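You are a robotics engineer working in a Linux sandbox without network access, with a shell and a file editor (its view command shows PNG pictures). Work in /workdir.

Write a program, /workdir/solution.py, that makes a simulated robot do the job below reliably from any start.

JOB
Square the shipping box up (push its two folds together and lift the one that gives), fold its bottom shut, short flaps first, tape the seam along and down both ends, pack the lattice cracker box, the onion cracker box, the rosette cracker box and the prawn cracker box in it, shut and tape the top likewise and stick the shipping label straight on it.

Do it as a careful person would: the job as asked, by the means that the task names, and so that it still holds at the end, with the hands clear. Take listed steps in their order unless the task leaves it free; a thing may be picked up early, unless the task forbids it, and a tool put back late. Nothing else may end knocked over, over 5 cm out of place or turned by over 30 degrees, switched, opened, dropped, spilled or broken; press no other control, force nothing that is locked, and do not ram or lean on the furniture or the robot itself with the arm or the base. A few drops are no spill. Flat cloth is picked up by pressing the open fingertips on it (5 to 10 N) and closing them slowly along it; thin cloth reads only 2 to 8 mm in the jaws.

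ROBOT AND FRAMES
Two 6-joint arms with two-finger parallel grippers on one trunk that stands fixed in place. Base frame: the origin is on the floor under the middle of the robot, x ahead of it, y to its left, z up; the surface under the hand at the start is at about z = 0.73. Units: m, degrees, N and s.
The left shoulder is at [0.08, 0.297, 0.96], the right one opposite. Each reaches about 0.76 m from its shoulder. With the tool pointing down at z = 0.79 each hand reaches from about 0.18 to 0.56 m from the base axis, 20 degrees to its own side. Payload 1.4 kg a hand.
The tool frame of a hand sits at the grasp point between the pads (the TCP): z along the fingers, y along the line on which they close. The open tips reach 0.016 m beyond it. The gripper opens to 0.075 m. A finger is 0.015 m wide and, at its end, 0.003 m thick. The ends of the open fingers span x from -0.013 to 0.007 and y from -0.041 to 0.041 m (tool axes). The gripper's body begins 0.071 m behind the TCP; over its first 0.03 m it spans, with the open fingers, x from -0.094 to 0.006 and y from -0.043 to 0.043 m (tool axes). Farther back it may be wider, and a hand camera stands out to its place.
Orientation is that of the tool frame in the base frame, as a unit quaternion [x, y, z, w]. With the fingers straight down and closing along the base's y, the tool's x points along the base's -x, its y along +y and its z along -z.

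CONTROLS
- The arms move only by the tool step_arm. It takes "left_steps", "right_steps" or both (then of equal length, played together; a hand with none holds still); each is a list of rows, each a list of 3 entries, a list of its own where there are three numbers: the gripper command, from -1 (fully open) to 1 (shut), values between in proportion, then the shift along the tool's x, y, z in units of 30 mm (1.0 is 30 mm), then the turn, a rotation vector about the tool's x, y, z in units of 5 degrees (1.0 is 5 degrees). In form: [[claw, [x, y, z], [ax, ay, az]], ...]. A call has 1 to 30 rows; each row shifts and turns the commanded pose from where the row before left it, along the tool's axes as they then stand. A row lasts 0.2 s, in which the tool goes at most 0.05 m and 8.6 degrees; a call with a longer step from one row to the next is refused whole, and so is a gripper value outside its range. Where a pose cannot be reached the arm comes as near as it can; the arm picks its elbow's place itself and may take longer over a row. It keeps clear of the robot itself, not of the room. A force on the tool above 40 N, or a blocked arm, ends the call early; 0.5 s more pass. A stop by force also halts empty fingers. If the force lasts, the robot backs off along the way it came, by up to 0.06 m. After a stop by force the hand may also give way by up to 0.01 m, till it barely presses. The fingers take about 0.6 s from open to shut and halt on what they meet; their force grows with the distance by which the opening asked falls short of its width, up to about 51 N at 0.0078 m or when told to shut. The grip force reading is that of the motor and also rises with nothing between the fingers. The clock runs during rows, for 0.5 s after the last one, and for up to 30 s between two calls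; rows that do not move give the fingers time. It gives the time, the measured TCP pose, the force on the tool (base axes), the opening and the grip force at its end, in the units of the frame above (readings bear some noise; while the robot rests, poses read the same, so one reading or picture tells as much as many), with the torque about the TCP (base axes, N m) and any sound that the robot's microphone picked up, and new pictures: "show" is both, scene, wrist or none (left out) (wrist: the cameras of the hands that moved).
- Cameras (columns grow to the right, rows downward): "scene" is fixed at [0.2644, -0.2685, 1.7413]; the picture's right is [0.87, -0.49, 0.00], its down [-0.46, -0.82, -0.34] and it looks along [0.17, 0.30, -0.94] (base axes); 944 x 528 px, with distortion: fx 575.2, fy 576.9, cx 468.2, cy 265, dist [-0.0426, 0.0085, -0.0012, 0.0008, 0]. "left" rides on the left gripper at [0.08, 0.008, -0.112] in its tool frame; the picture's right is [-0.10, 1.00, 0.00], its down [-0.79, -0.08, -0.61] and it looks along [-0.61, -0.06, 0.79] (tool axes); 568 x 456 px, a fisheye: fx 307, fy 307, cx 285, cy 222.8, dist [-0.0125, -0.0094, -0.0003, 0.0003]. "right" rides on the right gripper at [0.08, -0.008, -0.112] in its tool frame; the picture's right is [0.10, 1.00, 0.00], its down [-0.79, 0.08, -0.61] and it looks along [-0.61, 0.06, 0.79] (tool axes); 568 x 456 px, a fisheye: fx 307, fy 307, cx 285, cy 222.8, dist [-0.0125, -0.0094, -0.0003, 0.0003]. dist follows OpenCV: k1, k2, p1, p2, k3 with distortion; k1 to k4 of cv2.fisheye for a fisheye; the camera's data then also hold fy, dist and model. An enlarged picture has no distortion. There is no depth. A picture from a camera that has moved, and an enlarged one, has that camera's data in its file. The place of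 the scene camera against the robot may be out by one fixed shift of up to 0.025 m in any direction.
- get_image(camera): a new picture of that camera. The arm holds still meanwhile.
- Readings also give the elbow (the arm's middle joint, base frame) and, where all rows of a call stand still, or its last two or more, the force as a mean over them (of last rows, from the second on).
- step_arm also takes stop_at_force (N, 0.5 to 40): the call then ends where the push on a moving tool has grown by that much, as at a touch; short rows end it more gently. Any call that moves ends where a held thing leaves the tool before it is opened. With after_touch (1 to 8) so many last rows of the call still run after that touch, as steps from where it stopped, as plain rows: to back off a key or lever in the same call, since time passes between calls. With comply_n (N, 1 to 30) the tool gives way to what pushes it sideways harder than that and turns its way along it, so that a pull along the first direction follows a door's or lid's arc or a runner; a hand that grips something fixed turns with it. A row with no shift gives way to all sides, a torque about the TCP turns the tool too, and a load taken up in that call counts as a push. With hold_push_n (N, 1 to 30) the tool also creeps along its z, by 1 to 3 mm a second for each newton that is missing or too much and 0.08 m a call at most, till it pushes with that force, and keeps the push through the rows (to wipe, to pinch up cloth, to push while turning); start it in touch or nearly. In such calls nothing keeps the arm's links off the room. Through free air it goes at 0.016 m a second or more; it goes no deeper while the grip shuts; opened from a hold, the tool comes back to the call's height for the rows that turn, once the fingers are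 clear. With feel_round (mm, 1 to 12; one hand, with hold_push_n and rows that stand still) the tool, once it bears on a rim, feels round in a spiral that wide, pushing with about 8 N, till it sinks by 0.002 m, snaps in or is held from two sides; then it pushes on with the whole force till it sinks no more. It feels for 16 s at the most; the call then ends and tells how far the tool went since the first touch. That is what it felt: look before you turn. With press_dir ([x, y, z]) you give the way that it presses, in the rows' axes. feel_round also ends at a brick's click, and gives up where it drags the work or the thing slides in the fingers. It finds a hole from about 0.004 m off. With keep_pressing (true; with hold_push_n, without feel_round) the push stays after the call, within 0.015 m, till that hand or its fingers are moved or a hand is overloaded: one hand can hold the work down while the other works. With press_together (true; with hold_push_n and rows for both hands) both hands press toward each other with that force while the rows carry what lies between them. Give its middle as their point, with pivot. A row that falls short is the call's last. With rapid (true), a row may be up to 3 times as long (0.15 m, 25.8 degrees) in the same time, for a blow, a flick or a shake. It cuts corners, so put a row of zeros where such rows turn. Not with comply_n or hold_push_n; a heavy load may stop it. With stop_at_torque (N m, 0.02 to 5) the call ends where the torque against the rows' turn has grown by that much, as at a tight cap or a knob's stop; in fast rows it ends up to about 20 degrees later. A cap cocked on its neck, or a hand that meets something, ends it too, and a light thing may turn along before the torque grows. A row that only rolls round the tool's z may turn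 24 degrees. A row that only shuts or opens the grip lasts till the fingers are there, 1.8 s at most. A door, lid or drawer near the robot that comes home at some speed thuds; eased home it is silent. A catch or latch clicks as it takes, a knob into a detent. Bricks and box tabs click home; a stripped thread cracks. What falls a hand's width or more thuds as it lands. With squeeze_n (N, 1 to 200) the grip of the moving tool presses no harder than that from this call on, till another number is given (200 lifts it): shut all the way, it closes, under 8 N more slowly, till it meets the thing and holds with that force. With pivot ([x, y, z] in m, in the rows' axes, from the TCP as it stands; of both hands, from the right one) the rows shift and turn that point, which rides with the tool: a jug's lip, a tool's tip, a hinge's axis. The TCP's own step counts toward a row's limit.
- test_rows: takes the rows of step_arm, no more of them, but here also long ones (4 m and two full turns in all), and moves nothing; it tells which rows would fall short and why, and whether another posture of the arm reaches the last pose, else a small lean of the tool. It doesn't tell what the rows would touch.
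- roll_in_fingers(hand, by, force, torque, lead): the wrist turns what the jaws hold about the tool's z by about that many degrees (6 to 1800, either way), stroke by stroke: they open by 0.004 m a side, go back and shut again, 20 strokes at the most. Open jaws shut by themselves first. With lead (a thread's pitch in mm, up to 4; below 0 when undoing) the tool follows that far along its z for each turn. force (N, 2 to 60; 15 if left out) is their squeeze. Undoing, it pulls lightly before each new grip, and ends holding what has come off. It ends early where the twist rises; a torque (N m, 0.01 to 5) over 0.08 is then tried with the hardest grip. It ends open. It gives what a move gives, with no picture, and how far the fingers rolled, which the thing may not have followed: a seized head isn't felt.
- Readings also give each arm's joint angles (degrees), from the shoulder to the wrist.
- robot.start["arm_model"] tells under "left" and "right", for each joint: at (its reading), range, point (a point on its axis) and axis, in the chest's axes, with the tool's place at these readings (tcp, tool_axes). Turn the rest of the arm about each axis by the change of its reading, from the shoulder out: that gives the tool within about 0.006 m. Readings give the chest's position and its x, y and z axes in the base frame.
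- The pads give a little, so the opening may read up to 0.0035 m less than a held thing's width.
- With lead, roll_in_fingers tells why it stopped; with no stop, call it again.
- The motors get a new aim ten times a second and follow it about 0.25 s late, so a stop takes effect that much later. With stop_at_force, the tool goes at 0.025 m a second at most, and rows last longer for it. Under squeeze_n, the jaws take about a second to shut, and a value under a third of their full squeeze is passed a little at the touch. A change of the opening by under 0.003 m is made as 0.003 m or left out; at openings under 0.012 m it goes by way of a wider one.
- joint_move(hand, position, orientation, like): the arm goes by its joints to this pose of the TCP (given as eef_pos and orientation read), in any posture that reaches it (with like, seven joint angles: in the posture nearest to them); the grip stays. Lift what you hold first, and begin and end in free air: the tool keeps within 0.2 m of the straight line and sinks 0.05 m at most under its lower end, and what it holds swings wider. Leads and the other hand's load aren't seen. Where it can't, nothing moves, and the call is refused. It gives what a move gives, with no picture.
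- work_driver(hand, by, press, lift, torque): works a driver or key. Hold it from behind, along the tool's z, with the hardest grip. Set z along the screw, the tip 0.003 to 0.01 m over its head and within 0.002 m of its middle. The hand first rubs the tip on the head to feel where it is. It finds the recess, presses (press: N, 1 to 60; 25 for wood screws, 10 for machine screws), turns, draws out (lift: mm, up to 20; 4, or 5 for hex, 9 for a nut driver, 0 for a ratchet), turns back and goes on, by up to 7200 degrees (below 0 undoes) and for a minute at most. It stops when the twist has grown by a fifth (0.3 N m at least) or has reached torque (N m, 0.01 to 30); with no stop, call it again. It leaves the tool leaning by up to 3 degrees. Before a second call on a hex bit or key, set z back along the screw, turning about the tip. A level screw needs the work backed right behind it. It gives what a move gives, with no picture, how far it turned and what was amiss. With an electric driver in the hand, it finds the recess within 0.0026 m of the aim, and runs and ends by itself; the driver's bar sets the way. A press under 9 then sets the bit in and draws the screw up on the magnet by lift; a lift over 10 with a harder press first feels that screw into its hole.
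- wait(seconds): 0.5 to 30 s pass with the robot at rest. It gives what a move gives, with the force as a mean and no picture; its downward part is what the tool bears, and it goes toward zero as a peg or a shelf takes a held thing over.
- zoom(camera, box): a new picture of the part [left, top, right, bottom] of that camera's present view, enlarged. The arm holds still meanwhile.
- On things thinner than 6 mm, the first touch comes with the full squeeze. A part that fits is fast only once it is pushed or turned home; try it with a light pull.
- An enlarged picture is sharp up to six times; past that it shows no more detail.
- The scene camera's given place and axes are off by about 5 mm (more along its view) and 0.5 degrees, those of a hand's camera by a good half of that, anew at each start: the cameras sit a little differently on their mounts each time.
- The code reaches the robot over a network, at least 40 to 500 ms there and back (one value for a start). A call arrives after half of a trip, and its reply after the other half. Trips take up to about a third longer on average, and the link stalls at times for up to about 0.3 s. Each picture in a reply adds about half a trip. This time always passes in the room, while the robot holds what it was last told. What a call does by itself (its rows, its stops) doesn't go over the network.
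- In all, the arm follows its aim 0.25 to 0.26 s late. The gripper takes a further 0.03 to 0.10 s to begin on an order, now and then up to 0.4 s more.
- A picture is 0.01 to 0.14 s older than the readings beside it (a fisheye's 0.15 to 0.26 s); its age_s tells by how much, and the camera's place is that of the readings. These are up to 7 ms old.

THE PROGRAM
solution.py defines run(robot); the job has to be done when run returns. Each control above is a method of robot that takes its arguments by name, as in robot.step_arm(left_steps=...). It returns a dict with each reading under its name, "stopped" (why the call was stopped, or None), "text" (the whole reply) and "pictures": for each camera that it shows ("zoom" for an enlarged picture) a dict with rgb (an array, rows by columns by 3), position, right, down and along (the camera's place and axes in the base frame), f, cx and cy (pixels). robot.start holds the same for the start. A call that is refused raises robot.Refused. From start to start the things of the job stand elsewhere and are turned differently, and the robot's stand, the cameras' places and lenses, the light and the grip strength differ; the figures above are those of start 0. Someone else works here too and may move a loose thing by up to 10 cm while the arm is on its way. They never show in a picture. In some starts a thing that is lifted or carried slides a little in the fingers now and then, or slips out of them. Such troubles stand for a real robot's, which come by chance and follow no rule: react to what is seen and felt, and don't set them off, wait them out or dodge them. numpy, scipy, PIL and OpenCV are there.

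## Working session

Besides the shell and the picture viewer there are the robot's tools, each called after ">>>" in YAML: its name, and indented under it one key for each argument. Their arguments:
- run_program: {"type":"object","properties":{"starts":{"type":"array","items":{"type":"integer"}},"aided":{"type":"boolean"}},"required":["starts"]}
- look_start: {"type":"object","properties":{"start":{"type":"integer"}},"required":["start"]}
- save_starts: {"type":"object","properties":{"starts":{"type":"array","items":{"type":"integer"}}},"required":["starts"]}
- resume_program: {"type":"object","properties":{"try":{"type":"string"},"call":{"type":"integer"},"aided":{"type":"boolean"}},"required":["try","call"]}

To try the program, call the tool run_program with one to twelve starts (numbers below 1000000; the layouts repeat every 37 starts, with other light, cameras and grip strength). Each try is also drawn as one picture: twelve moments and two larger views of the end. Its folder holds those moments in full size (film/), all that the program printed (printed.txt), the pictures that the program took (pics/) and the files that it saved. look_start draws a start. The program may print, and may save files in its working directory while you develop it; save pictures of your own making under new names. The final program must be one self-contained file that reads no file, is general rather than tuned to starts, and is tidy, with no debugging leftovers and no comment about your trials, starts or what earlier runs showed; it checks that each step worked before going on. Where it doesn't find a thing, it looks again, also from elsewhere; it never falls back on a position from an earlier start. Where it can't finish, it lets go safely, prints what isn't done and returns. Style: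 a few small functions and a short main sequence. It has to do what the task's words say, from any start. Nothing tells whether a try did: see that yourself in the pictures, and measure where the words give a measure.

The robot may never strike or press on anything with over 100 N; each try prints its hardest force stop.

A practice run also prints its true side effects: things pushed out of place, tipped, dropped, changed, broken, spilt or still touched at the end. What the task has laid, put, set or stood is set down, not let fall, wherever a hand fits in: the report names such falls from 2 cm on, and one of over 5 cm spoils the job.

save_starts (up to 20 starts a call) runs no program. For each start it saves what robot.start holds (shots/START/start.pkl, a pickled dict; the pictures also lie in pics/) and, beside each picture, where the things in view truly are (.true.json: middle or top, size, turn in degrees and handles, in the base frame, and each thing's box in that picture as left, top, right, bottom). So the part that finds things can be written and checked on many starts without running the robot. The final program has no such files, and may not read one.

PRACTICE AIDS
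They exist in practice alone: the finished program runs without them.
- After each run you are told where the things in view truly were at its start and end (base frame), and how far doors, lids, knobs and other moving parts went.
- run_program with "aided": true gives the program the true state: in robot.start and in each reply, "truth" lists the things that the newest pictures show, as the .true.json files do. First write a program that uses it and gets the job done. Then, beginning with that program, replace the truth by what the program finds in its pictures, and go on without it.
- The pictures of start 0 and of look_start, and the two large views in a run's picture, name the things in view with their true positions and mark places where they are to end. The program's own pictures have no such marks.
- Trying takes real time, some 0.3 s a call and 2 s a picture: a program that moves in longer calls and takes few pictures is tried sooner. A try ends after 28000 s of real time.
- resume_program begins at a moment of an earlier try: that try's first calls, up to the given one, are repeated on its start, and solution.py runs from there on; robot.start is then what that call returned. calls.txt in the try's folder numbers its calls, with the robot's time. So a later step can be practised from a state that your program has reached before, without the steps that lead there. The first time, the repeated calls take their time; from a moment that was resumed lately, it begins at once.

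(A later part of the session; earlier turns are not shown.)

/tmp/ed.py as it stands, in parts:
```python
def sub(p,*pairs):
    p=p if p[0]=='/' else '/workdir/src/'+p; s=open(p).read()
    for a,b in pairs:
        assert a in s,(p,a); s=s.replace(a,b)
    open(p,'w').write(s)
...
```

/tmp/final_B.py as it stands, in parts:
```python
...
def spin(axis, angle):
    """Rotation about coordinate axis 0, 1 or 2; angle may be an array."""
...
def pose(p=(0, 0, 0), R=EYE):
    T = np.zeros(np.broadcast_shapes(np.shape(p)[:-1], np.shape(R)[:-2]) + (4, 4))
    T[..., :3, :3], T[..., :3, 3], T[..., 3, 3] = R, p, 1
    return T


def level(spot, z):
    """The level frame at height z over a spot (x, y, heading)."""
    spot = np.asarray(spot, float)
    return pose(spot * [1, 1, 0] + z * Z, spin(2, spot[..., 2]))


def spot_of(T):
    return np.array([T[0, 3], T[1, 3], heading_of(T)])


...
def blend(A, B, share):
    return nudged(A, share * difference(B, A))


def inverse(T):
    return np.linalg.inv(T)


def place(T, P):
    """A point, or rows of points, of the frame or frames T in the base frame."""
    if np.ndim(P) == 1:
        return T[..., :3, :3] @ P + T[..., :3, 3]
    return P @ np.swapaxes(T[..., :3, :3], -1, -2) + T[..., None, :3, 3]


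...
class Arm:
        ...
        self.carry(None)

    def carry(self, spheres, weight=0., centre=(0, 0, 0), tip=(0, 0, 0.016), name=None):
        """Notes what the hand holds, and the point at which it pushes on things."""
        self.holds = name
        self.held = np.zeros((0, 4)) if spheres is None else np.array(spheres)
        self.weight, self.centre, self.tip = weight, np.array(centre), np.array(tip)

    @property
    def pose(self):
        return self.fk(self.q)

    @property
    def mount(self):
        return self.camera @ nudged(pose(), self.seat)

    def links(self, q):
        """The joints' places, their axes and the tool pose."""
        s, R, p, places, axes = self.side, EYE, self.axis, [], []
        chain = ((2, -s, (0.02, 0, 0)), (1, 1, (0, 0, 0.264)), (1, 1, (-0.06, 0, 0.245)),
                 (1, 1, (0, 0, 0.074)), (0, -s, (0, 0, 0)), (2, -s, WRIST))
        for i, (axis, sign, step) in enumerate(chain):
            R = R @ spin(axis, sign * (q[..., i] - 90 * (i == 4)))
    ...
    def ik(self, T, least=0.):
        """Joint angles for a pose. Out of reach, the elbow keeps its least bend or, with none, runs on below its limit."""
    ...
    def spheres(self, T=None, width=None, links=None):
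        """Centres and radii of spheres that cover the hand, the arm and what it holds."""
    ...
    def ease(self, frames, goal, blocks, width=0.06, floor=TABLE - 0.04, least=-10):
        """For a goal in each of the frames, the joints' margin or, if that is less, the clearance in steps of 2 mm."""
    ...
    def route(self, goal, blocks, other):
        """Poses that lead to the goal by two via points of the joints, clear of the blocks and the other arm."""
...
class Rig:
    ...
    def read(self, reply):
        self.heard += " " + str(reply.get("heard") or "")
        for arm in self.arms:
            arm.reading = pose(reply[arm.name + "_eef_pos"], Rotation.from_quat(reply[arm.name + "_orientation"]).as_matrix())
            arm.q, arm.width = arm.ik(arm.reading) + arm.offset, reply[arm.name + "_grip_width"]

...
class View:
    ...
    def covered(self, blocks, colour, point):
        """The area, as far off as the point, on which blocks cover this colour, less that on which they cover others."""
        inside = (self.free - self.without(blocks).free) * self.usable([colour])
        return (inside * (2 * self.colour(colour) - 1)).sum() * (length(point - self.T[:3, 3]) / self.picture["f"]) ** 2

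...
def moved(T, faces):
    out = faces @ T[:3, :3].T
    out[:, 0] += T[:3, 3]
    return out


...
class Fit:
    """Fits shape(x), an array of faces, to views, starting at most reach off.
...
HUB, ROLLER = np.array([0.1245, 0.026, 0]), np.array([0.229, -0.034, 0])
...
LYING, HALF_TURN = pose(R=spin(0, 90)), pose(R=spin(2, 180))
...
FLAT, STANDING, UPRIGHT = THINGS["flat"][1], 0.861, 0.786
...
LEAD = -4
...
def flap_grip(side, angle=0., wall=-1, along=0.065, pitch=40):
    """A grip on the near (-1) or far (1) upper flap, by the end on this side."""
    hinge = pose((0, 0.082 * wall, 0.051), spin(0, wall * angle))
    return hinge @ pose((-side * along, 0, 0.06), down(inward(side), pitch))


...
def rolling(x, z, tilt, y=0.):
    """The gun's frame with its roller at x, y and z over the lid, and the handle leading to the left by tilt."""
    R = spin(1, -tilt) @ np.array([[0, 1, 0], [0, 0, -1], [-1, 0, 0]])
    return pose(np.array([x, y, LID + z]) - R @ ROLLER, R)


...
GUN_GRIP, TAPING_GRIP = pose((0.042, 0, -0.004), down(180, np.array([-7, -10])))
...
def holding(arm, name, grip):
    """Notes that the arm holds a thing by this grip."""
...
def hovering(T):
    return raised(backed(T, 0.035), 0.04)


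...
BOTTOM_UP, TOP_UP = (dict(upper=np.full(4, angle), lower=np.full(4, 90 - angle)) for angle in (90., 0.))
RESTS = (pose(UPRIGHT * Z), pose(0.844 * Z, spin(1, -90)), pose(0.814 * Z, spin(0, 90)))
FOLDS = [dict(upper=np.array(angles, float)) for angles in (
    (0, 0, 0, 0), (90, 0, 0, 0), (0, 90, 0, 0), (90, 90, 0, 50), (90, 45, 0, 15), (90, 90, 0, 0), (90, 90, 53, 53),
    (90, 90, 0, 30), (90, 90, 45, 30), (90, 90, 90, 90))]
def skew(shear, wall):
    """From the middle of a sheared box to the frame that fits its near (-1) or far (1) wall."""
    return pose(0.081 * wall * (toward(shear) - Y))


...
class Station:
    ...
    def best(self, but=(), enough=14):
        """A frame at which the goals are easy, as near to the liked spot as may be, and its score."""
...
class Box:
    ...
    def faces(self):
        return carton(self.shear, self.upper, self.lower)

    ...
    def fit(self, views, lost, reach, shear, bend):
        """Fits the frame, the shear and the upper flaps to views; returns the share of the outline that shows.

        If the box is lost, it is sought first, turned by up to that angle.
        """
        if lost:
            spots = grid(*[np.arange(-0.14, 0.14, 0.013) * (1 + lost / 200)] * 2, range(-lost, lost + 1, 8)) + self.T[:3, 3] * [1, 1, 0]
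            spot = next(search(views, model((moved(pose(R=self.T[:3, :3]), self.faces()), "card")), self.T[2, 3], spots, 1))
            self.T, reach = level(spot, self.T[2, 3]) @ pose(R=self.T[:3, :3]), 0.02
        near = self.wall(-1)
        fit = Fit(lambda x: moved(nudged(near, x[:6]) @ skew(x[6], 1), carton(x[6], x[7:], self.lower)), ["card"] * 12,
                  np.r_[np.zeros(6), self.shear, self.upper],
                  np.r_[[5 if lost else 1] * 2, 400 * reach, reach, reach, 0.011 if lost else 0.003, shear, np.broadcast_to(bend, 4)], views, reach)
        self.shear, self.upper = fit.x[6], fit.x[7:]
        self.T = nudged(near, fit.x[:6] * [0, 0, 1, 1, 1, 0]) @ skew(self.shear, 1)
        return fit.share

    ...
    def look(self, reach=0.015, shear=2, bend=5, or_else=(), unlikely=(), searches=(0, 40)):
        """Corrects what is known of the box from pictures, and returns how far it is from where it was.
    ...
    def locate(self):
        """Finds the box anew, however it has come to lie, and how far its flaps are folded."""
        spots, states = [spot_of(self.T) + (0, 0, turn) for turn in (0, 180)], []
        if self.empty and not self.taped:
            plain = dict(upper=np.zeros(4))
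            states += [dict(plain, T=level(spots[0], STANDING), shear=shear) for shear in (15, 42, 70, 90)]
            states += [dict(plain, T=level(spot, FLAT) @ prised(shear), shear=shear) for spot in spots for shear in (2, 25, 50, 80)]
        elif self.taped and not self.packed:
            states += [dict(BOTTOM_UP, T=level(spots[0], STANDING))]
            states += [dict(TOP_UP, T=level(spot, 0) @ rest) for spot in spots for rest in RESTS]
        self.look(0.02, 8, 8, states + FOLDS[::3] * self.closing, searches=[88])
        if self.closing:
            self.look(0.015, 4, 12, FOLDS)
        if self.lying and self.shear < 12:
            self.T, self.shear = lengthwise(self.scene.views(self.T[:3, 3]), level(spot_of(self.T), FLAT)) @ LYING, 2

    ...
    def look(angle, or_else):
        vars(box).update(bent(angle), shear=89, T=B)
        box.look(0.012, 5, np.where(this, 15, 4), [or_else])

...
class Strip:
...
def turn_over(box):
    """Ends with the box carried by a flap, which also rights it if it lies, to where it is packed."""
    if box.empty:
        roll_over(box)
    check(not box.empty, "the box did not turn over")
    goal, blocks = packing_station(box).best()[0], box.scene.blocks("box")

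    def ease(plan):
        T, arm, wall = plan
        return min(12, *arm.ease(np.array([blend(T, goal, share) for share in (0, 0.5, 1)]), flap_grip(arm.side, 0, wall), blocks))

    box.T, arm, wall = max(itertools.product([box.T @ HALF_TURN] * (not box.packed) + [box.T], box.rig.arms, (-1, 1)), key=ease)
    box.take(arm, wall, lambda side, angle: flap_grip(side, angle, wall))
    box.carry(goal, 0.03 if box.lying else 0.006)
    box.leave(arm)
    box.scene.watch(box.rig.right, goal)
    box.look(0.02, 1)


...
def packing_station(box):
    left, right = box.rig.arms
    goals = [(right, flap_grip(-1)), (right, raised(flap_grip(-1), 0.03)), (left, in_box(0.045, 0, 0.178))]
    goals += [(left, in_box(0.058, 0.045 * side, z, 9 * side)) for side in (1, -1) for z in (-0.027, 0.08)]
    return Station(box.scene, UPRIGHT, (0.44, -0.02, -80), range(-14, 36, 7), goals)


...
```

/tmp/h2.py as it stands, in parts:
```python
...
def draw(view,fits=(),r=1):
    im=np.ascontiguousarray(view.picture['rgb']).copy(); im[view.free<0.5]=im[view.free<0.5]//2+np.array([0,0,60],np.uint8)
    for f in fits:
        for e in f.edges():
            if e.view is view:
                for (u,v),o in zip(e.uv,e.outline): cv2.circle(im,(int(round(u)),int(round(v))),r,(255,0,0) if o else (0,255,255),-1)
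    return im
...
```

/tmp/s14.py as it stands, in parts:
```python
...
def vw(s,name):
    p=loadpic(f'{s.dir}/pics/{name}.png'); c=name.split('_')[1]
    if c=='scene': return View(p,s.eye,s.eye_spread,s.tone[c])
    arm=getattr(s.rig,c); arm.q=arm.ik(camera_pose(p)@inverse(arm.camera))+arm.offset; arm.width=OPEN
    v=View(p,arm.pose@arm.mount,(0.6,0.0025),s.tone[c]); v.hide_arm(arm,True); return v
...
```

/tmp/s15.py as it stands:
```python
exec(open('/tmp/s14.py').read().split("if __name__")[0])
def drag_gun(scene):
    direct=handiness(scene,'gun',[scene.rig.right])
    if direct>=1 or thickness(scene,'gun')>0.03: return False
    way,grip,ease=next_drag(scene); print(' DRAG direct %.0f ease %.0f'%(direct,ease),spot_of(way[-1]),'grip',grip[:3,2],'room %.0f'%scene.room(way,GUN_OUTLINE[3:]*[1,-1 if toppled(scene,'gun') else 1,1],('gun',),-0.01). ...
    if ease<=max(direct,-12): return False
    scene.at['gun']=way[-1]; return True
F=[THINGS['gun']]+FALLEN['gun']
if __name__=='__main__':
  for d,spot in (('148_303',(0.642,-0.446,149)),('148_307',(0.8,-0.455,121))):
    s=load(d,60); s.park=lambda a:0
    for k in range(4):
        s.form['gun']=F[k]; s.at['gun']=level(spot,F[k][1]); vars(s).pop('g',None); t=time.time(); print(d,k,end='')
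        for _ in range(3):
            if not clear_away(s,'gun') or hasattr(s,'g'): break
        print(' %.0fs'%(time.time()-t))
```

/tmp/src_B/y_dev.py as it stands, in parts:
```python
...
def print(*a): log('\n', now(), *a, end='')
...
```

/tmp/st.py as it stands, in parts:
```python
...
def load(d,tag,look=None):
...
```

```bash
cd /workdir; cat > /tmp/f1.py <<'E'
exec(open('/tmp/ed.py').read())
sub('f_box.py',
('FOLDS = [dict(','PROPPED = (pose(0.82 * Z, spin(1, -20)), pose(0.815 * Z, spin(0, 20)))\nFOLDS = [dict('),
('''    @property
    def closing(self):''','''    @property
    def propped(self):
        """Whether the box leans on something."""
        return not self.lying and self.T[2, 2] < 0.99

    @property
    def closing(self):'''),
('''        near = self.wall(-1)
''','''        near, free = self.wall(-1), self.propped
'''),
('''np.r_[[5 if lost else 1] * 2, 400 * reach, reach, reach, 0.011 if lost else 0.003, shear,''','''np.r_[[5 if lost or free else 1] * 2, 400 * reach, reach, reach, 0.011 if lost or free else 0.003, shear,'''),
('''fit.x[:6] * [0, 0, 1, 1, 1, 0]) @ skew(self.shear, 1)
''','''fit.x[:6] * [free, free, 1, 1, 1, free]) @ skew(self.shear, 1)
        if free and not self.propped:
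            self.T = level(spot_of(self.T), UPRIGHT)
'''),
('''spots, states = [spot_of(self.T) + (0, 0, turn) for turn in (0, 180)], []''','''spots, states, unlikely = [spot_of(self.T) + (0, 0, turn) for turn in (0, 180)], [], []'''),
('''for spot in spots for rest in RESTS]
        self.look(0.02, 8, 8, states + FOLDS[::3] * self.closing, searches=[88])''','''for spot in spots for rest in RESTS]
            unlikely = [dict(TOP_UP, T=level(spot, 0) @ rest) for spot in spots for rest in PROPPED]
        self.look(0.02, 8, 8, states + FOLDS[::3] * self.closing, unlikely, [88])'''))
sub('i_flip.py',('0.03 if box.lying else 0.006','0.03 if box.lying or box.propped else 0.006'))
E
python3 /tmp/f1.py; dev/build.sh; diff solution.py /tmp/final_B.py; cat /tmp/st.py; grep -n "def transit" -A45 src/b_arms.py
cat > /tmp/s16.py <<'E'
exec(open('/tmp/s15.py').read().rsplit("if __name__",1)[0])
import sys
n=int(sys.argv[1])
s=load('152_327',60); b=s.box
print(spot_of(b.T),b.T[2,3],b.upper,b.lower,b.taped,b.shear)
names=[f for f in sorted(os.listdir(s.dir+'/pics')) if f.endswith('.png') and f[:-4].split('_')[0].isdigit() and n<=int(f.split('_')[0])<=n+2]
views=[vw(s,f[:-4]) for f in names]; s.views=lambda t:views
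t=time.time()
try: b.locate()
except Trouble as e: print(e)
print(names,spot_of(b.T),b.T[2].round(3),b.shear,b.upper,b.propped,'%.0fs'%(time.time()-t))
fit=Fit(lambda x:moved(b.T,b.faces()),['card']*12,[],[],views,0); print('share',fit.share)
import cv2
for i,v in enumerate(views): cv2.imwrite(f'/tmp/pb_{n}_{i}.png',draw(v,[fit])[...,::-1])
print('relook',b.look(),spot_of(b.T),b.T[2].round(3))
goal,blocks=packing_station(b).best()[0],s.blocks('box')
print('goal',spot_of(goal))
for T in (b.T@HALF_TURN,b.T):
  for arm in s.rig.arms:
    for wall in (-1,1):
      print(arm.name,wall,arm.ease(np.array([blend(T,goal,sh) for sh in (0,.5,1)]),flap_grip(arm.side,0,wall),blocks).round(1))
E
for n in 1008 1018 1036; do (timeout 200 python3 /tmp/s16.py $n > /tmp/s16_$n.txt 2>&1 &) ; done; sleep 30; tail -n 20 /tmp/s16_*.txt
```

```text
1495d1494
< PROPPED = (pose(0.82 * Z, spin(1, -20)), pose(0.815 * Z, spin(0, 20)))
1570,1574d1568
<     def propped(self):
<         """Whether the box leans on something."""
<         return not self.lying and self.T[2, 2] < 0.99
< 
<     @property
1598c1592
<         near, free = self.wall(-1), self.propped
---
>         near = self.wall(-1)
1601c1595
<                   np.r_[[5 if lost or free else 1] * 2, 400 * reach, reach, reach, 0.011 if lost or free else 0.003, shear, np.broadcast_to(bend, 4)], views, reach)
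---
>                   np.r_[[5 if lost else 1] * 2, 400 * reach, reach, reach, 0.011 if lost else 0.003, shear, np.broadcast_to(bend, 4)], views, reach)
1603,1605c1597
<         self.T = nudged(near, fit.x[:6] * [free, free, 1, 1, 1, free]) @ skew(self.shear, 1)
<         if free and not self.propped:
<             self.T = level(spot_of(self.T), UPRIGHT)
---
>         self.T = nudged(near, fit.x[:6] * [0, 0, 1, 1, 1, 0]) @ skew(self.shear, 1)
1637c1629
<         spots, states, unlikely = [spot_of(self.T) + (0, 0, turn) for turn in (0, 180)], [], []
---
>         spots, states = [spot_of(self.T) + (0, 0, turn) for turn in (0, 180)], []
1645,1646c1637
<             unlikely = [dict(TOP_UP, T=level(spot, 0) @ rest) for spot in spots for rest in PROPPED]
<         self.look(0.02, 8, 8, states + FOLDS[::3] * self.closing, unlikely, [88])
---
>         self.look(0.02, 8, 8, states + FOLDS[::3] * self.closing, searches=[88])
2257c2248
<     box.carry(goal, 0.03 if box.lying or box.propped else 0.006)
---
>     box.carry(goal, 0.03 if box.lying else 0.006)
exec(open('/tmp/h2.py').read())
def load(d,tag,look=None):
    d='/workdir/runs/'+d.replace('_','_start'); data=pickle.load(open(f'{d}/state_{tag}.pkl','rb'))
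    objs={k:c.__new__(c) for k,c in dict(scene=Scene,rig=Rig,left=Arm,right=Arm,box=Box).items()}
    def dec(v): return objs[v[1:]] if isinstance(v,str) and v[:1]=='@' else type(v)(map(dec,v)) if isinstance(v,(tuple,list)) else v
    for k,o in objs.items(): vars(o).update({a:dec(v) for a,v in data[k].items()})
    s=objs['scene']; vars(s).setdefault('misses',dict.fromkeys(THINGS,0)); s.form={n:THINGS[n] if n=='gun' else f for n,f in s.form.items()}; s.rig.robot=Fake(0); s.dir=d
    if look:
        L=pickle.load(open(f'{d}/look_{look}.pkl','rb')); s.L=L
        for k in ('T','shear','upper','lower'): setattr(s.box,k,L[k])
        for T,_,_,(_,name,_) in L['views']:
            for a in s.rig.arms:
                if a.name==name: a.aim=T@inverse(a.mount); a.q=a.ik(a.aim)
    return s
295:    def transit(self, arm, goal, blocks, width=None, speed=0.04):
296-        """Goes to a pose in free air by a way that keeps clear of things."""
297-        arm.jaws = arm.jaws if width is None else width
298-        for attempt in range(3):
299-            if attempt == 2 and not arm.holds:
300-                self.jump(arm, arm.fk(arm.folded))
301-            elif attempt or arm.adrift:
302-                self.jump(arm, arm.aim_for(arm.pose, 0 * Z))
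303-            self.go({arm: arm.route(goal, blocks, self.other(arm).spheres())}, speed=speed, turn=speed * 180)
304-            if apart(arm.reading, arm.as_read(goal)) < 0.06:
305-                return
306-        raise Trouble("the %s hand did not get to where it was sent" % arm.name)
307-
308-    def jump(self, arm, T):
309-        """Moves an arm by its joints: out of a posture in which it is stuck, or on the spot to have its command known again."""
310-        sent = arm.as_read(T)
311-        try:
312-            self.read(self.robot.joint_move(hand=arm.name, position=list(sent[:3, 3]), like=list(np.insert(arm.ik(sent), 2, 0)),
313-                                            orientation=list(Rotation.from_matrix(sent[:3, :3]).as_quat())))
314-            arm.sent, arm.aim, arm.adrift = sent, T, False
315-        except self.robot.Refused as refusal:
316-            print("A move was refused:", refusal)
317-
==> /tmp/s16_1008.txt <==
[  0.42  -0.19 -14.  ] 0.786 [0. 0. 0. 0.] [90. 90. 90. 90.] True 90
['1008_scene.png', '1009_left.png', '1010_right.png'] [  0.417  -0.193 -12.632] [ 0.381 -0.029  0.924  0.825] 87.87885948781236 [0.577 2.196 4.126 5.247] True 7s
share 0.7983193277310925
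relook 0.002359828639226903 [  0.416  -0.193 -12.658] [ 0.376 -0.029  0.926  0.827]
goal [  0.356  -0.028 -87.   ]
left -1 [-63.1  17.3  35.7]
left 1 [-119.6  -49.    37.8]
right -1 [12.4 12.4 38.7]
right 1 [ 4.4 27.8 36.5]
left -1 [ 4.4 15.8 35.7]
left 1 [12.4 51.  37.8]
right -1 [-42.9  -2.1  38.7]
right 1 [-23.1  -3.4  36.5]

==> /tmp/s16_1018.txt <==
[  0.42  -0.19 -14.  ] 0.786 [0. 0. 0. 0.] [90. 90. 90. 90.] True 90
the box is not where it should be
['1018_scene.png', '1019_left.png', '1020_right.png'] [  0.42  -0.19 -14.  ] [0.    0.    1.    0.786] 90 [0. 0. 0. 0.] False 8s
share 0.2054794520547945
Traceback (most recent call last):
  File "/tmp/s16.py", line 15, in <module>
    print('relook',b.look(),spot_of(b.T),b.T[2].round(3))
                   ~~~~~~^^
  File "<string>", line 1633, in look
Trouble: the box is not where it should be

==> /tmp/s16_1036.txt <==
[  0.42  -0.19 -14.  ] 0.786 [0. 0. 0. 0.] [90. 90. 90. 90.] True 90
the box is not where it should be
['1036_scene.png', '1037_left.png', '1038_right.png'] [  0.42  -0.19 -14.  ] [0.    0.    1.    0.786] 90 [0. 0. 0. 0.] False 6s
share 0.19863013698630136
Traceback (most recent call last):
  File "/tmp/s16.py", line 15, in <module>
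    print('relook',b.look(),spot_of(b.T),b.T[2].round(3))
                   ~~~~~~^^
  File "<string>", line 1633, in look
Trouble: the box is not where it should be
```

```bash
cd /workdir; python3 - <<'E'
import cv2,numpy as np
rows=[]
for n in (1008,1018,1036):
    ims=[cv2.imread(f'/tmp/pb_{n}_{i}.png') for i in range(3)]
    rows.append(np.hstack([cv2.resize(im,(int(im.shape[1]*330/im.shape[0]),330)) for im in ims]))
cv2.imwrite('pics/a.png',np.vstack(rows))
E
ls runs/152_start327/pics | tail -45 | grep png | tr '\n' ' '; sed -n 208,275p src/c_vision.py
```

```text
952_left.png 953_right.png 959_scene.png 960_left.png 961_right.png 963_scene.png 964_left.png 965_right.png 968_scene.png 969_left.png 970_right.png 976_scene.png 977_left.png 978_right.png 980_scene.png 981_left.png 982_right.png 984_scene.png 985_left.png 986_right.png 989_scene.png 990_left.png 991_right.png         stiffness, modes = np.linalg.eigh(slope.T @ slope / len(slope) * 4 / reach ** 2)
        modes = modes / np.sqrt(1 + np.abs(stiffness)) * (stiffness > 0.05)
        gaps = [max(1.2, 0.3 * reach * np.median(e.scale)) for e in edges]
        blurred = [[cv2.GaussianBlur(m, (0, 0), 0.7 * gap) for m in self.layers[e.view]] for e, gap in zip(edges, gaps)]
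        best = np.zeros(len(self.state))
        for size in (1, 0.6, 0.35):
            tries = best + size * RANDOM.normal(size=(300, len(best))) @ modes.T * (np.arange(300) > 0)[:, None]
            score = sum(e.strength(e.uv + np.moveaxis(e.motion @ tries.T, -1, 0), layers, gap).sum(1)
                        for e, layers, gap in zip(edges, blurred, gaps))
            best = tries[np.argsort(0.004 * len(slope) * ((self.state + tries) ** 2).sum(1) - score)[:8]].mean(0)
        self.state += best

    def polish(self, window):
        """Pulls each border point to the strongest edge beside it, by weighted least squares."""
        self.information, pull = np.eye(len(self.state)), -self.state
        self.hits, self.sought = np.zeros((2, len(self.colour)))
        for e in self.edges():
            offsets = np.linspace(-1, 1, 25)[:, None] * np.maximum(window * e.scale, 2)
            strength = e.strength(e.uv + offsets[..., None] * e.normal, self.layers[e.view], 1.5)
            peak = np.maximum(strength - 0.7 * strength.max(0), 0) + 1e-9
            offset, noise = (peak * offsets).sum(0) / peak.sum(0), 0.7 + 0.001 * e.scale
            weight = np.maximum(strength.max(0), 0) / (1 + (offset / noise / 1.5) ** 2) / noise ** 2 / 3
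            self.information += e.slope.T @ (weight[:, None] * e.slope)
            pull = pull + e.slope.T @ (weight * offset)
            u, v = np.clip(e.uv + np.array([[[-3]], [[3]]]) * e.normal, 0, e.view.size - 1).astype(int).T
            counts = e.outline & (self.layers[e.view][-1][v, u].min(1) > 0.5)
            np.add.at(self.sought, e.face, counts)
            np.add.at(self.hits, e.face, counts & (strength.max(0) > 0.3))
        self.state += np.linalg.solve(self.information, pull)
        self.share = self.hits.sum() / (self.sought.sum() + 5)


def search(views, model, z, spots, penalty=0.4, samples=150):
    """Yields spots at which the model's colours, seen from above, match the views, the best first."""
    faces, colours = model
    area, eye, cell, corner = length(np.cross(faces[:, 1], faces[:, 2])), np.array([-0.1, 0.01, 2]), 0.004, np.array([-0.3, -1.2])
    k = RANDOM.choice(len(faces), 3000, p=area / area.sum())
    P = np.einsum("ni,nij->nj", np.c_[np.ones(len(k)), RANDOM.uniform(-1, 1, (len(k), 2))], faces[k])
    top = np.flatnonzero(first_hit(moved(pose(-eye), faces), P - eye) == k)[:samples]
    groups, maps = [(colours[face], round(height / 0.03)) for face, height in zip(k[top], P[top, 2])], []
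    cells = grid(np.arange(1.5, 400, 4), np.arange(1.5, 500, 4), [0]) * cell + [*corner, z]
    for group in sorted(set(groups)):
        Q, match = P[top][[g == group for g in groups]], 0
        for view in views:
            uv = view.pixels(place(inverse(view.T), cells + Q[:, 2].mean() * Z)).astype(np.float32).reshape(100, 125, 2)
            evidence = ((1 + penalty) * view.colour(group[0]) - penalty) * view.usable(colours)
            match = match + cv2.remap(evidence, cv2.resize(uv, (500, 400)), None, cv2.INTER_LINEAR)
        maps.append((Q[:, :2], cv2.GaussianBlur(np.clip(match, -penalty, 1), (0, 0), 1.0)))

    def score(spots):
        total = 0
        for Q, match in maps:
            ij = np.round((spin(2, spots[:, 2])[:, :2, :2] @ Q.T + (spots[:, :2] - corner)[..., None]) / cell).astype(int)
            total = total + match[np.clip(ij[:, 0], 0, 399), np.clip(ij[:, 1], 0, 499)].sum(1)
        return total

    scores = np.concatenate([score(part) for part in np.array_split(spots, 20)])
    while scores.max() > -samples:
        spot = spots[scores.argmax()]
        scores[(length(spots[:, :2] - spot[:2]) < 0.05) & (abs(wrapped(spots[:, 2] - spot[2])) < 40)] = -samples
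        near = spot + grid(*[np.linspace(-1, 1, 7)] * 3) * [0.015, 0.015, 12]
        yield near[score(near).argmax()]


# ---------------------------------------------------------------- the things' shapes

def brick(half, centre=(0, 0, 0)):
    H = np.diag(half)
```

View /workdir/pics/a.png

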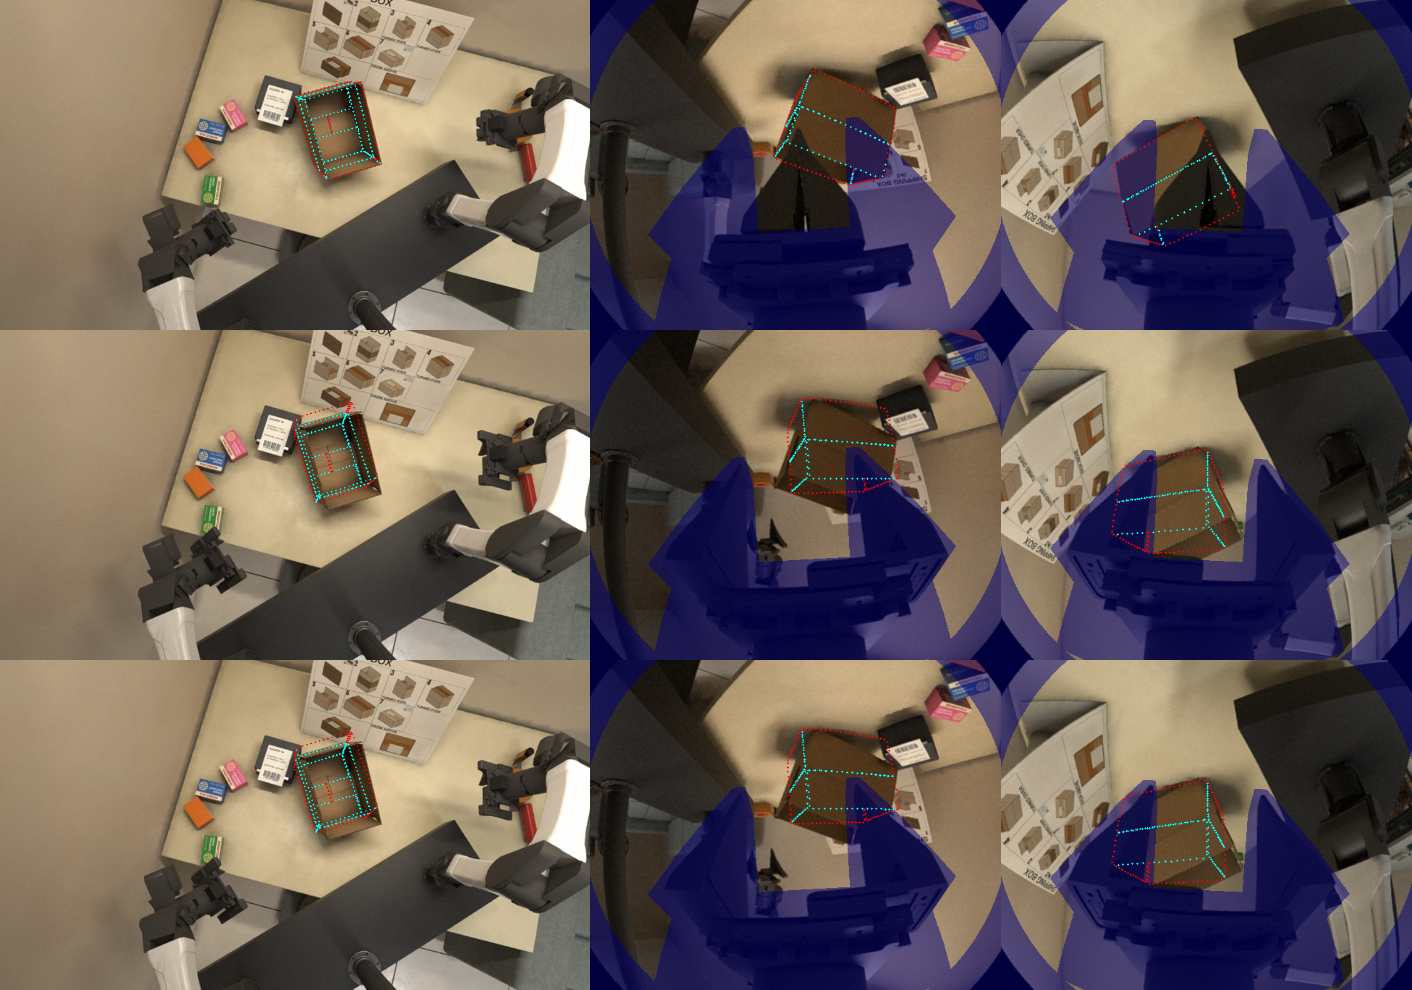

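```bash
cd /workdir; cat > /tmp/s17.py <<'E'
exec(open('/tmp/s15.py').read().rsplit("if __name__",1)[0])
import sys
n=int(sys.argv[1])
s=load('152_327',60); b=s.box
names=[f for f in sorted(os.listdir(s.dir+'/pics')) if f.endswith('.png') and f[:-4].split('_')[0].isdigit() and n<=int(f.split('_')[0])<=n+2]
views=[vw(s,f[:-4]) for f in names]; s.views=lambda t:views
for lost in (0,40,88):
  for k in range(3):
    c=copy.copy(b); c.T=level(spot_of(b.T),0)@PROPPED[0]
    sh=c.fit(views,lost,0.03 if lost==0 else 0.02,2,2); area=sum(v.covered(c.blocks(),'card',b.T[:3,3]) for v in views)
    print(lost,'%.2f'%sh,'%.2f'%(40*area),spot_of(c.T),c.T[2].round(2),round(c.shear))
E
for n in 1008 1018 1036; do timeout 200 python3 /tmp/s17.py $n > /tmp/s17_$n.txt 2>&1 & done; wait; tail -n 20 /tmp/s17_*.txt
```

```text
==> /tmp/s17_1008.txt <==
0 0.78 3.71 [  0.418  -0.193 -12.928] [ 0.37 -0.05  0.93  0.82] 88
0 0.79 3.73 [  0.418  -0.193 -12.981] [ 0.38 -0.04  0.93  0.82] 88
0 0.65 3.61 [  0.416  -0.195 -14.18 ] [ 0.38 -0.01  0.93  0.82] 89
40 0.79 3.74 [  0.418  -0.193 -12.812] [ 0.38 -0.04  0.92  0.82] 88
40 0.79 3.73 [  0.418  -0.193 -12.923] [ 0.38 -0.03  0.92  0.82] 88
40 0.79 3.73 [  0.418  -0.194 -13.008] [ 0.38 -0.04  0.93  0.82] 88
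88 0.79 3.73 [  0.418  -0.193 -12.923] [ 0.38 -0.04  0.93  0.82] 88
88 0.79 3.72 [  0.418  -0.193 -12.975] [ 0.38 -0.04  0.92  0.82] 88
88 0.78 3.72 [  0.418  -0.193 -12.9  ] [ 0.37 -0.04  0.93  0.82] 88

==> /tmp/s17_1018.txt <==
0 0.84 4.96 [  0.418  -0.194 -12.861] [ 0.38 -0.03  0.93  0.82] 88
0 0.82 4.94 [  0.417  -0.194 -13.051] [ 0.38 -0.02  0.93  0.82] 88
0 0.83 4.96 [  0.417  -0.194 -12.9  ] [ 0.38 -0.03  0.93  0.82] 88
40 0.82 4.97 [  0.418  -0.194 -12.907] [ 0.38 -0.02  0.92  0.82] 88
40 0.81 4.97 [  0.418  -0.194 -13.008] [ 0.38 -0.03  0.93  0.82] 88
40 0.84 4.97 [  0.418  -0.194 -12.83 ] [ 0.38 -0.03  0.92  0.82] 88
88 0.19 3.52 [ 0.414 -0.185 77.155] [0.26 0.01 0.97 0.81] 91
88 0.09 3.12 [ 0.379 -0.197 81.45 ] [0.38 0.   0.92 0.82] 88
88 0.82 4.94 [  0.418  -0.193 -12.936] [ 0.37 -0.02  0.93  0.82] 88

==> /tmp/s17_1036.txt <==
0 0.80 4.95 [  0.418  -0.193 -12.768] [ 0.38 -0.03  0.92  0.82] 88
0 0.80 4.92 [  0.418  -0.193 -12.879] [ 0.38 -0.03  0.93  0.82] 88
0 0.81 4.93 [  0.418  -0.194 -12.9  ] [ 0.38 -0.03  0.93  0.82] 88
40 0.82 4.95 [  0.418  -0.193 -12.822] [ 0.38 -0.03  0.92  0.82] 88
40 0.83 4.95 [  0.418  -0.193 -12.912] [ 0.38 -0.03  0.93  0.82] 88
40 0.79 4.94 [  0.418  -0.194 -12.822] [ 0.38 -0.03  0.92  0.82] 88
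88 0.19 3.50 [ 0.412 -0.185 79.01 ] [0.27 0.02 0.96 0.81] 91
88 0.14 3.11 [ 0.387 -0.21  85.317] [0.32 0.04 0.95 0.82] 90
88 0.79 4.93 [  0.418  -0.193 -12.874] [ 0.38 -0.03  0.93  0.82] 88
```

```bash
cd /workdir; cat > /tmp/f2.py <<'E'
exec(open('/tmp/ed.py').read())
sub('f_box.py',('unlikely, [88])','unlikely, (88, 40))'))
E
python3 /tmp/f2.py; dev/build.sh; for n in 1008 1018 1036; do timeout 200 python3 /tmp/s16.py $n > /tmp/s16_$n.txt 2>&1 & done; grep -n "def route" -A42 src/b_arms.py;  grep -n "def easiest" -A12 src/b_arms.py; grep -n "def ease" -A16 src/b_arms.py; grep -n "GUN_GRIP\|TAPING_GRIP =\|def rolling\|^LEAD\|^ROLLER\|^HUB\|HUB," -A1 src/e_poses.py src/c_vision.py | head -40; grep -n "^def rolling" -A6 src/e_poses.py;  wait; grep -h "png" /tmp/s16_*.txt; cat runs/152_start322/printed.txt | head -20
```

```text
155:    def route(self, goal, blocks, other):
156-        """Poses that lead to the goal by two via points of the joints, clear of the blocks and the other arm."""
157-        ends = self.nearest(np.array([self.aim, goal]))
158-        first, last = self.ik(ends)
159-        width, share = max(self.width, self.jaws), np.linspace(0, 1, 13)[1:, None]
160-        room = self.clearance(ends, blocks, width, other) - 0.003
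161-
162-        def cost(vias):
163-            knots = np.concatenate([np.tile(first, (len(vias), 1, 1)), vias, np.tile(last, (len(vias), 1, 1))], 1)
164-            T = self.fk((knots[:, :-1, None] * (1 - share) + knots[:, 1:, None] * share).reshape(len(vias), -1, 6))
165-            P = T[..., :3, 3]
166-            need = np.minimum(0.035, (room + 0.3 * length(P[:, :, None] - ends[:, :3, 3])).min(-1))
167-            lack = np.maximum(need - self.clearance(T, blocks, width, other), 0).max(1)
168-            way = length(np.diff(P, axis=1)).sum(1) + np.abs(np.diff(knots, axis=1)).max(-1).sum(1) / 400
169-            return 100 * lack + way, lack
170-
171-        vias, spare = np.array([[first + (last - first) * k / 3 for k in (1, 2)]]), np.array([6, 6, 6, 6, 22, 6])
172-        costs, lack = cost(vias)
173-        for count, spread in enumerate((30, 30, 15, 15, 8, 40, 20, 10)):
174-            if lack[costs.argmin()] < (0.004 if count > 4 else 1e-6 if count == 0 else -1):
175-                break
176-            noise = RANDOM.normal(size=(60, 2, 6)) * spread * [0.6, 0.7, 0.7, 1, 1, 1] * (np.arange(60) > 0)[:, None, None]
177-            vias = np.clip(vias[[costs.argmin()]] + noise, LIMITS[0] + self.offset + spare, LIMITS[1] + self.offset - spare)
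178-            costs, lack = cost(vias)
179-        knots = [first, *vias[costs.argmin()], last]
180-        return [self.fk(q) for a, b in zip(knots, knots[1:]) for q in np.linspace(a, b, max(5, int(np.abs(b - a).max() / 8)))[1:]]
181-
182-
183-def stepped(ways, speed, turn):
184-    """Cuts the arms' ways into equal numbers of steps; the first pose of a way is where it begins."""
185-    steps = {arm: [] for arm in ways}
186-    for i in range(max(map(len, ways.values())) - 1):
187-        legs = {arm: (way + way[-1:] * (i + 1))[i:i + 2] for arm, way in ways.items()}
188-        changes = [difference(*leg) for leg in legs.values()]
189-        count = int(np.ceil(max(max(length(d[:3]) / turn, length(d[3:]) / speed, 1e-3) for d in changes)))
190-        for arm, leg in legs.items():
191-            steps[arm] += [blend(*leg, (k + 1) / count) for k in range(count)]
192-    return steps
193-
194-
195-class Rig:
196-    """Moves the two arms."""
197-
149:    def easiest(self, within, poses, blocks, width=0.06, floor=TABLE - 0.04, cost=0.):
150-        """The easiest of several poses in a frame, or the first that is easy enough, and its score."""
151-        score = self.ease(within, poses, blocks, width, floor)
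152-        best = (np.minimum(score, 10) - cost).argmax()
153-        return poses[best], score[best]
154-
155-    def route(self, goal, blocks, other):
156-        """Poses that lead to the goal by two via points of the joints, clear of the blocks and the other arm."""
157-        ends = self.nearest(np.array([self.aim, goal]))
158-        first, last = self.ik(ends)
159-        width, share = max(self.width, self.jaws), np.linspace(0, 1, 13)[1:, None]
160-        room = self.clearance(ends, blocks, width, other) - 0.003
161-
136:    def ease(self, frames, goal, blocks, width=0.06, floor=TABLE - 0.04, least=-10):
137-        """For a goal in each of the frames, the joints' margin or, if that is less, the clearance in steps of 2 mm."""
138-        T, force = goal_in(frames, goal)
139-        shape, score = T.shape[:-2], []
140-        T, force = T.reshape(-1, 4, 4), np.broadcast_to(force, shape + (3,)).reshape(-1, 3)
141-        for i in range(0, len(T), 1000):
142-            part = T[i:i + 1000]
143-            margin = self.margin(part, force[i:i + 1000] if self.weight or force.any() else None)
144-            near = margin > least
145-            margin[near] = np.minimum(margin[near], 500 * self.clearance(part[near], blocks, width, floor=floor))
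146-            score += list(margin)
147-        return np.reshape(score, shape)
148-
149-    def easiest(self, within, poses, blocks, width=0.06, floor=TABLE - 0.04, cost=0.):
150-        """The easiest of several poses in a frame, or the first that is easy enough, and its score."""
151-        score = self.ease(within, poses, blocks, width, floor)
152-        best = (np.minimum(score, 10) - cost).argmax()
src/e_poses.py:7:LEAD = -4
src/e_poses.py-8-
--
src/e_poses.py:74:def rolling(x, z, tilt, y=0.):
src/e_poses.py-75-    """The gun's frame with its roller at x, y and z over the lid, and the handle leading to the left by tilt."""
--
src/e_poses.py:118:GUN_GRIP, TAPING_GRIP = pose((0.042, 0, -0.004), down(180, np.array([-7, -10])))
--
src/c_vision.py:337:HUB, ROLLER = np.array([0.1245, 0.026, 0]), np.array([0.229, -0.034, 0])
src/c_vision.py-338-PLATE = np.array([[(0.1, 0.007, -0.029), (0.051, -0.002, 0), (0, 0.03, 0)], [(0.151, 0.003, -0.0289), (0.037, -0.038, 0), (0.037, -0.004, 0)]])
--
src/c_vision.py:353:               (disc(HUB + 0.025 * Z, 0.051), "roll"), (drum(HUB, 0.051, 30), "roll")), 0.759, (0.09, 0.012, 0), (0.156, 0.066, 0.03)),
src/c_vision.py-354-    **{name: (cracker_model(name), 0.749, (0, 0, 0), (0.0425, 0.027, 0.019)) for name in CRACKERS})
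74:def rolling(x, z, tilt, y=0.):
75-    """The gun's frame with its roller at x, y and z over the lid, and the handle leading to the left by tilt."""
76-    R = spin(1, -tilt) @ np.array([[0, 1, 0], [0, 0, -1], [-1, 0, 0]])
77-    return pose(np.array([x, y, LID + z]) - R @ ROLLER, R)
78-
79-
80-def in_box(x, y, z, lean=0.):
['1008_scene.png', '1009_left.png', '1010_right.png'] [  0.417  -0.193 -12.632] [ 0.381 -0.029  0.924  0.825] 87.87885948781236 [0.577 2.196 4.126 5.247] True 9s
['1018_scene.png', '1019_left.png', '1020_right.png'] [  0.416  -0.193 -12.642] [ 0.38  -0.013  0.925  0.825] 87.99581186361945 [ 1.146 -2.611  5.234  4.123] True 12s
['1036_scene.png', '1037_left.png', '1038_right.png'] [  0.417  -0.192 -12.329] [ 0.376 -0.005  0.927  0.825] 87.71437995470173 [ 0.878 -1.924  5.139  4.269] True 13s
Trouble in tape_seam: the tape gun cannot be fetched while the left hand holds the seam
Trouble in tape_seam: the tape gun cannot be fetched while the left hand holds the seam
Trouble in tape_seam: the tape gun cannot be fetched while the left hand holds the seam
Trouble in tape_seam: the tape gun cannot be fetched while the left hand holds the seam
Trouble in tape_seam: the tape gun cannot be fetched while the left hand holds the seam
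Trouble in tape_seam: the tape gun cannot be fetched while the left hand holds the seam
Trouble in tape_seam: the tape gun cannot be fetched while the left hand holds the seam
Trouble in tape_seam: the tape gun cannot be fetched while the left hand holds the seam
Not done: fold long flaps, tape seam, take label, stick label, tidy up, check label
```

```bash
cd /workdir; cat > /tmp/s18.py <<'E'
exec(open('/tmp/s15.py').read().rsplit("if __name__",1)[0])
s=load('152_322',60); b=s.box; r=s.rig.right
print('box',spot_of(b.T),'aside',spot_of(s.aside['gun']),'table',spot_of(s.at['table']),'home',spot_of(s.home['gun']))
s.at.pop('gun',None); holding(r,'gun',GUN_GRIP)
goal=b.T@rolling(0.1,0.06,LEAD,-0.05)@TAPING_GRIP
r.aim=hovering(s.aside['gun']@GUN_GRIP); r.q=r.ik(r.aim)
def show(way):
    for T in way:
        G=T@inverse(GUN_GRIP); print('tcp',T[:3,3].round(2),'hub',place(G,HUB).round(2),'nose',G[:3,0].round(2),'up',G[:3,2].round(2))
show([r.aim]+r.route(goal,s.blocks(),s.rig.left.spheres())[::2]+[goal])
print(r.ik(r.aim).round(),r.ik(goal).round())
E
python3 /tmp/s18.py; grep -n "gun" runs/152_start322/*.txt | head; ls runs/152_start322 | head -20
```

```text
box [  0.437  -0.133 -42.   ] aside [ 0.397 -0.517 10.498] table [ 0.628 -0.165 -0.092] home [ 0.397 -0.517 10.498]
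tcp [ 0.43 -0.51  0.83] hub [ 0.51 -0.47  0.83] nose [0.98 0.18 0.  ] up [-0.  0.  1.]
tcp [ 0.46 -0.49  0.85] hub [ 0.52 -0.43  0.86] nose [0.91 0.39 0.11] up [-0.12  0.01  0.99]
tcp [ 0.5  -0.44  0.9 ] hub [ 0.53 -0.36  0.92] nose [0.61 0.75 0.25] up [-0.37 -0.01  0.93]
tcp [ 0.52 -0.39  0.96] hub [ 0.51 -0.3   0.96] nose [0.18 0.96 0.24] up [-0.59 -0.09  0.8 ]
tcp [ 0.52 -0.35  0.98] hub [ 0.48 -0.27  0.97] nose [-0.19  0.98  0.07] up [-0.71 -0.19  0.68]
tcp [ 0.52 -0.34  0.99] hub [ 0.47 -0.27  0.96] nose [-0.42  0.9  -0.13] up [-0.77 -0.27  0.58]
tcp [ 0.51 -0.32  1.01] hub [ 0.46 -0.28  0.95] nose [-0.56  0.71 -0.42] up [-0.81 -0.38  0.44]
tcp [ 0.52 -0.3   1.03] hub [ 0.48 -0.28  0.96] nose [-0.53  0.43 -0.74] up [-0.81 -0.53  0.27]
tcp [ 0.52 -0.28  1.07] hub [ 0.51 -0.29  0.98] nose [-0.27  0.13 -0.95] up [-0.73 -0.68  0.11]
tcp [ 0.52 -0.27  1.09] hub [ 0.52 -0.29  1.  ] nose [-0.09  0.01 -1.  ] up [-0.67 -0.74  0.05]
[-35.  31. 102.  42.  85. 134.] [-14.   6. 107.  -2.  29. -14.]
runs/152_start322/printed.txt:1:Trouble in tape_seam: the tape gun cannot be fetched while the left hand holds the seam
runs/152_start322/printed.txt:2:Trouble in tape_seam: the tape gun cannot be fetched while the left hand holds the seam
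runs/152_start322/printed.txt:3:Trouble in tape_seam: the tape gun cannot be fetched while the left hand holds the seam
runs/152_start322/printed.txt:4:Trouble in tape_seam: the tape gun cannot be fetched while the left hand holds the seam
runs/152_start322/printed.txt:5:Trouble in tape_seam: the tape gun cannot be fetched while the left hand holds the seam
runs/152_start322/printed.txt:6:Trouble in tape_seam: the tape gun cannot be fetched while the left hand holds the seam
runs/152_start322/printed.txt:7:Trouble in tape_seam: the tape gun cannot be fetched while the left hand holds the seam
runs/152_start322/printed.txt:8:Trouble in tape_seam: the tape gun cannot be fetched while the left hand holds the seam
calls.txt
film
film.png
pics
printed.txt
solution.py
state_60.pkl
```

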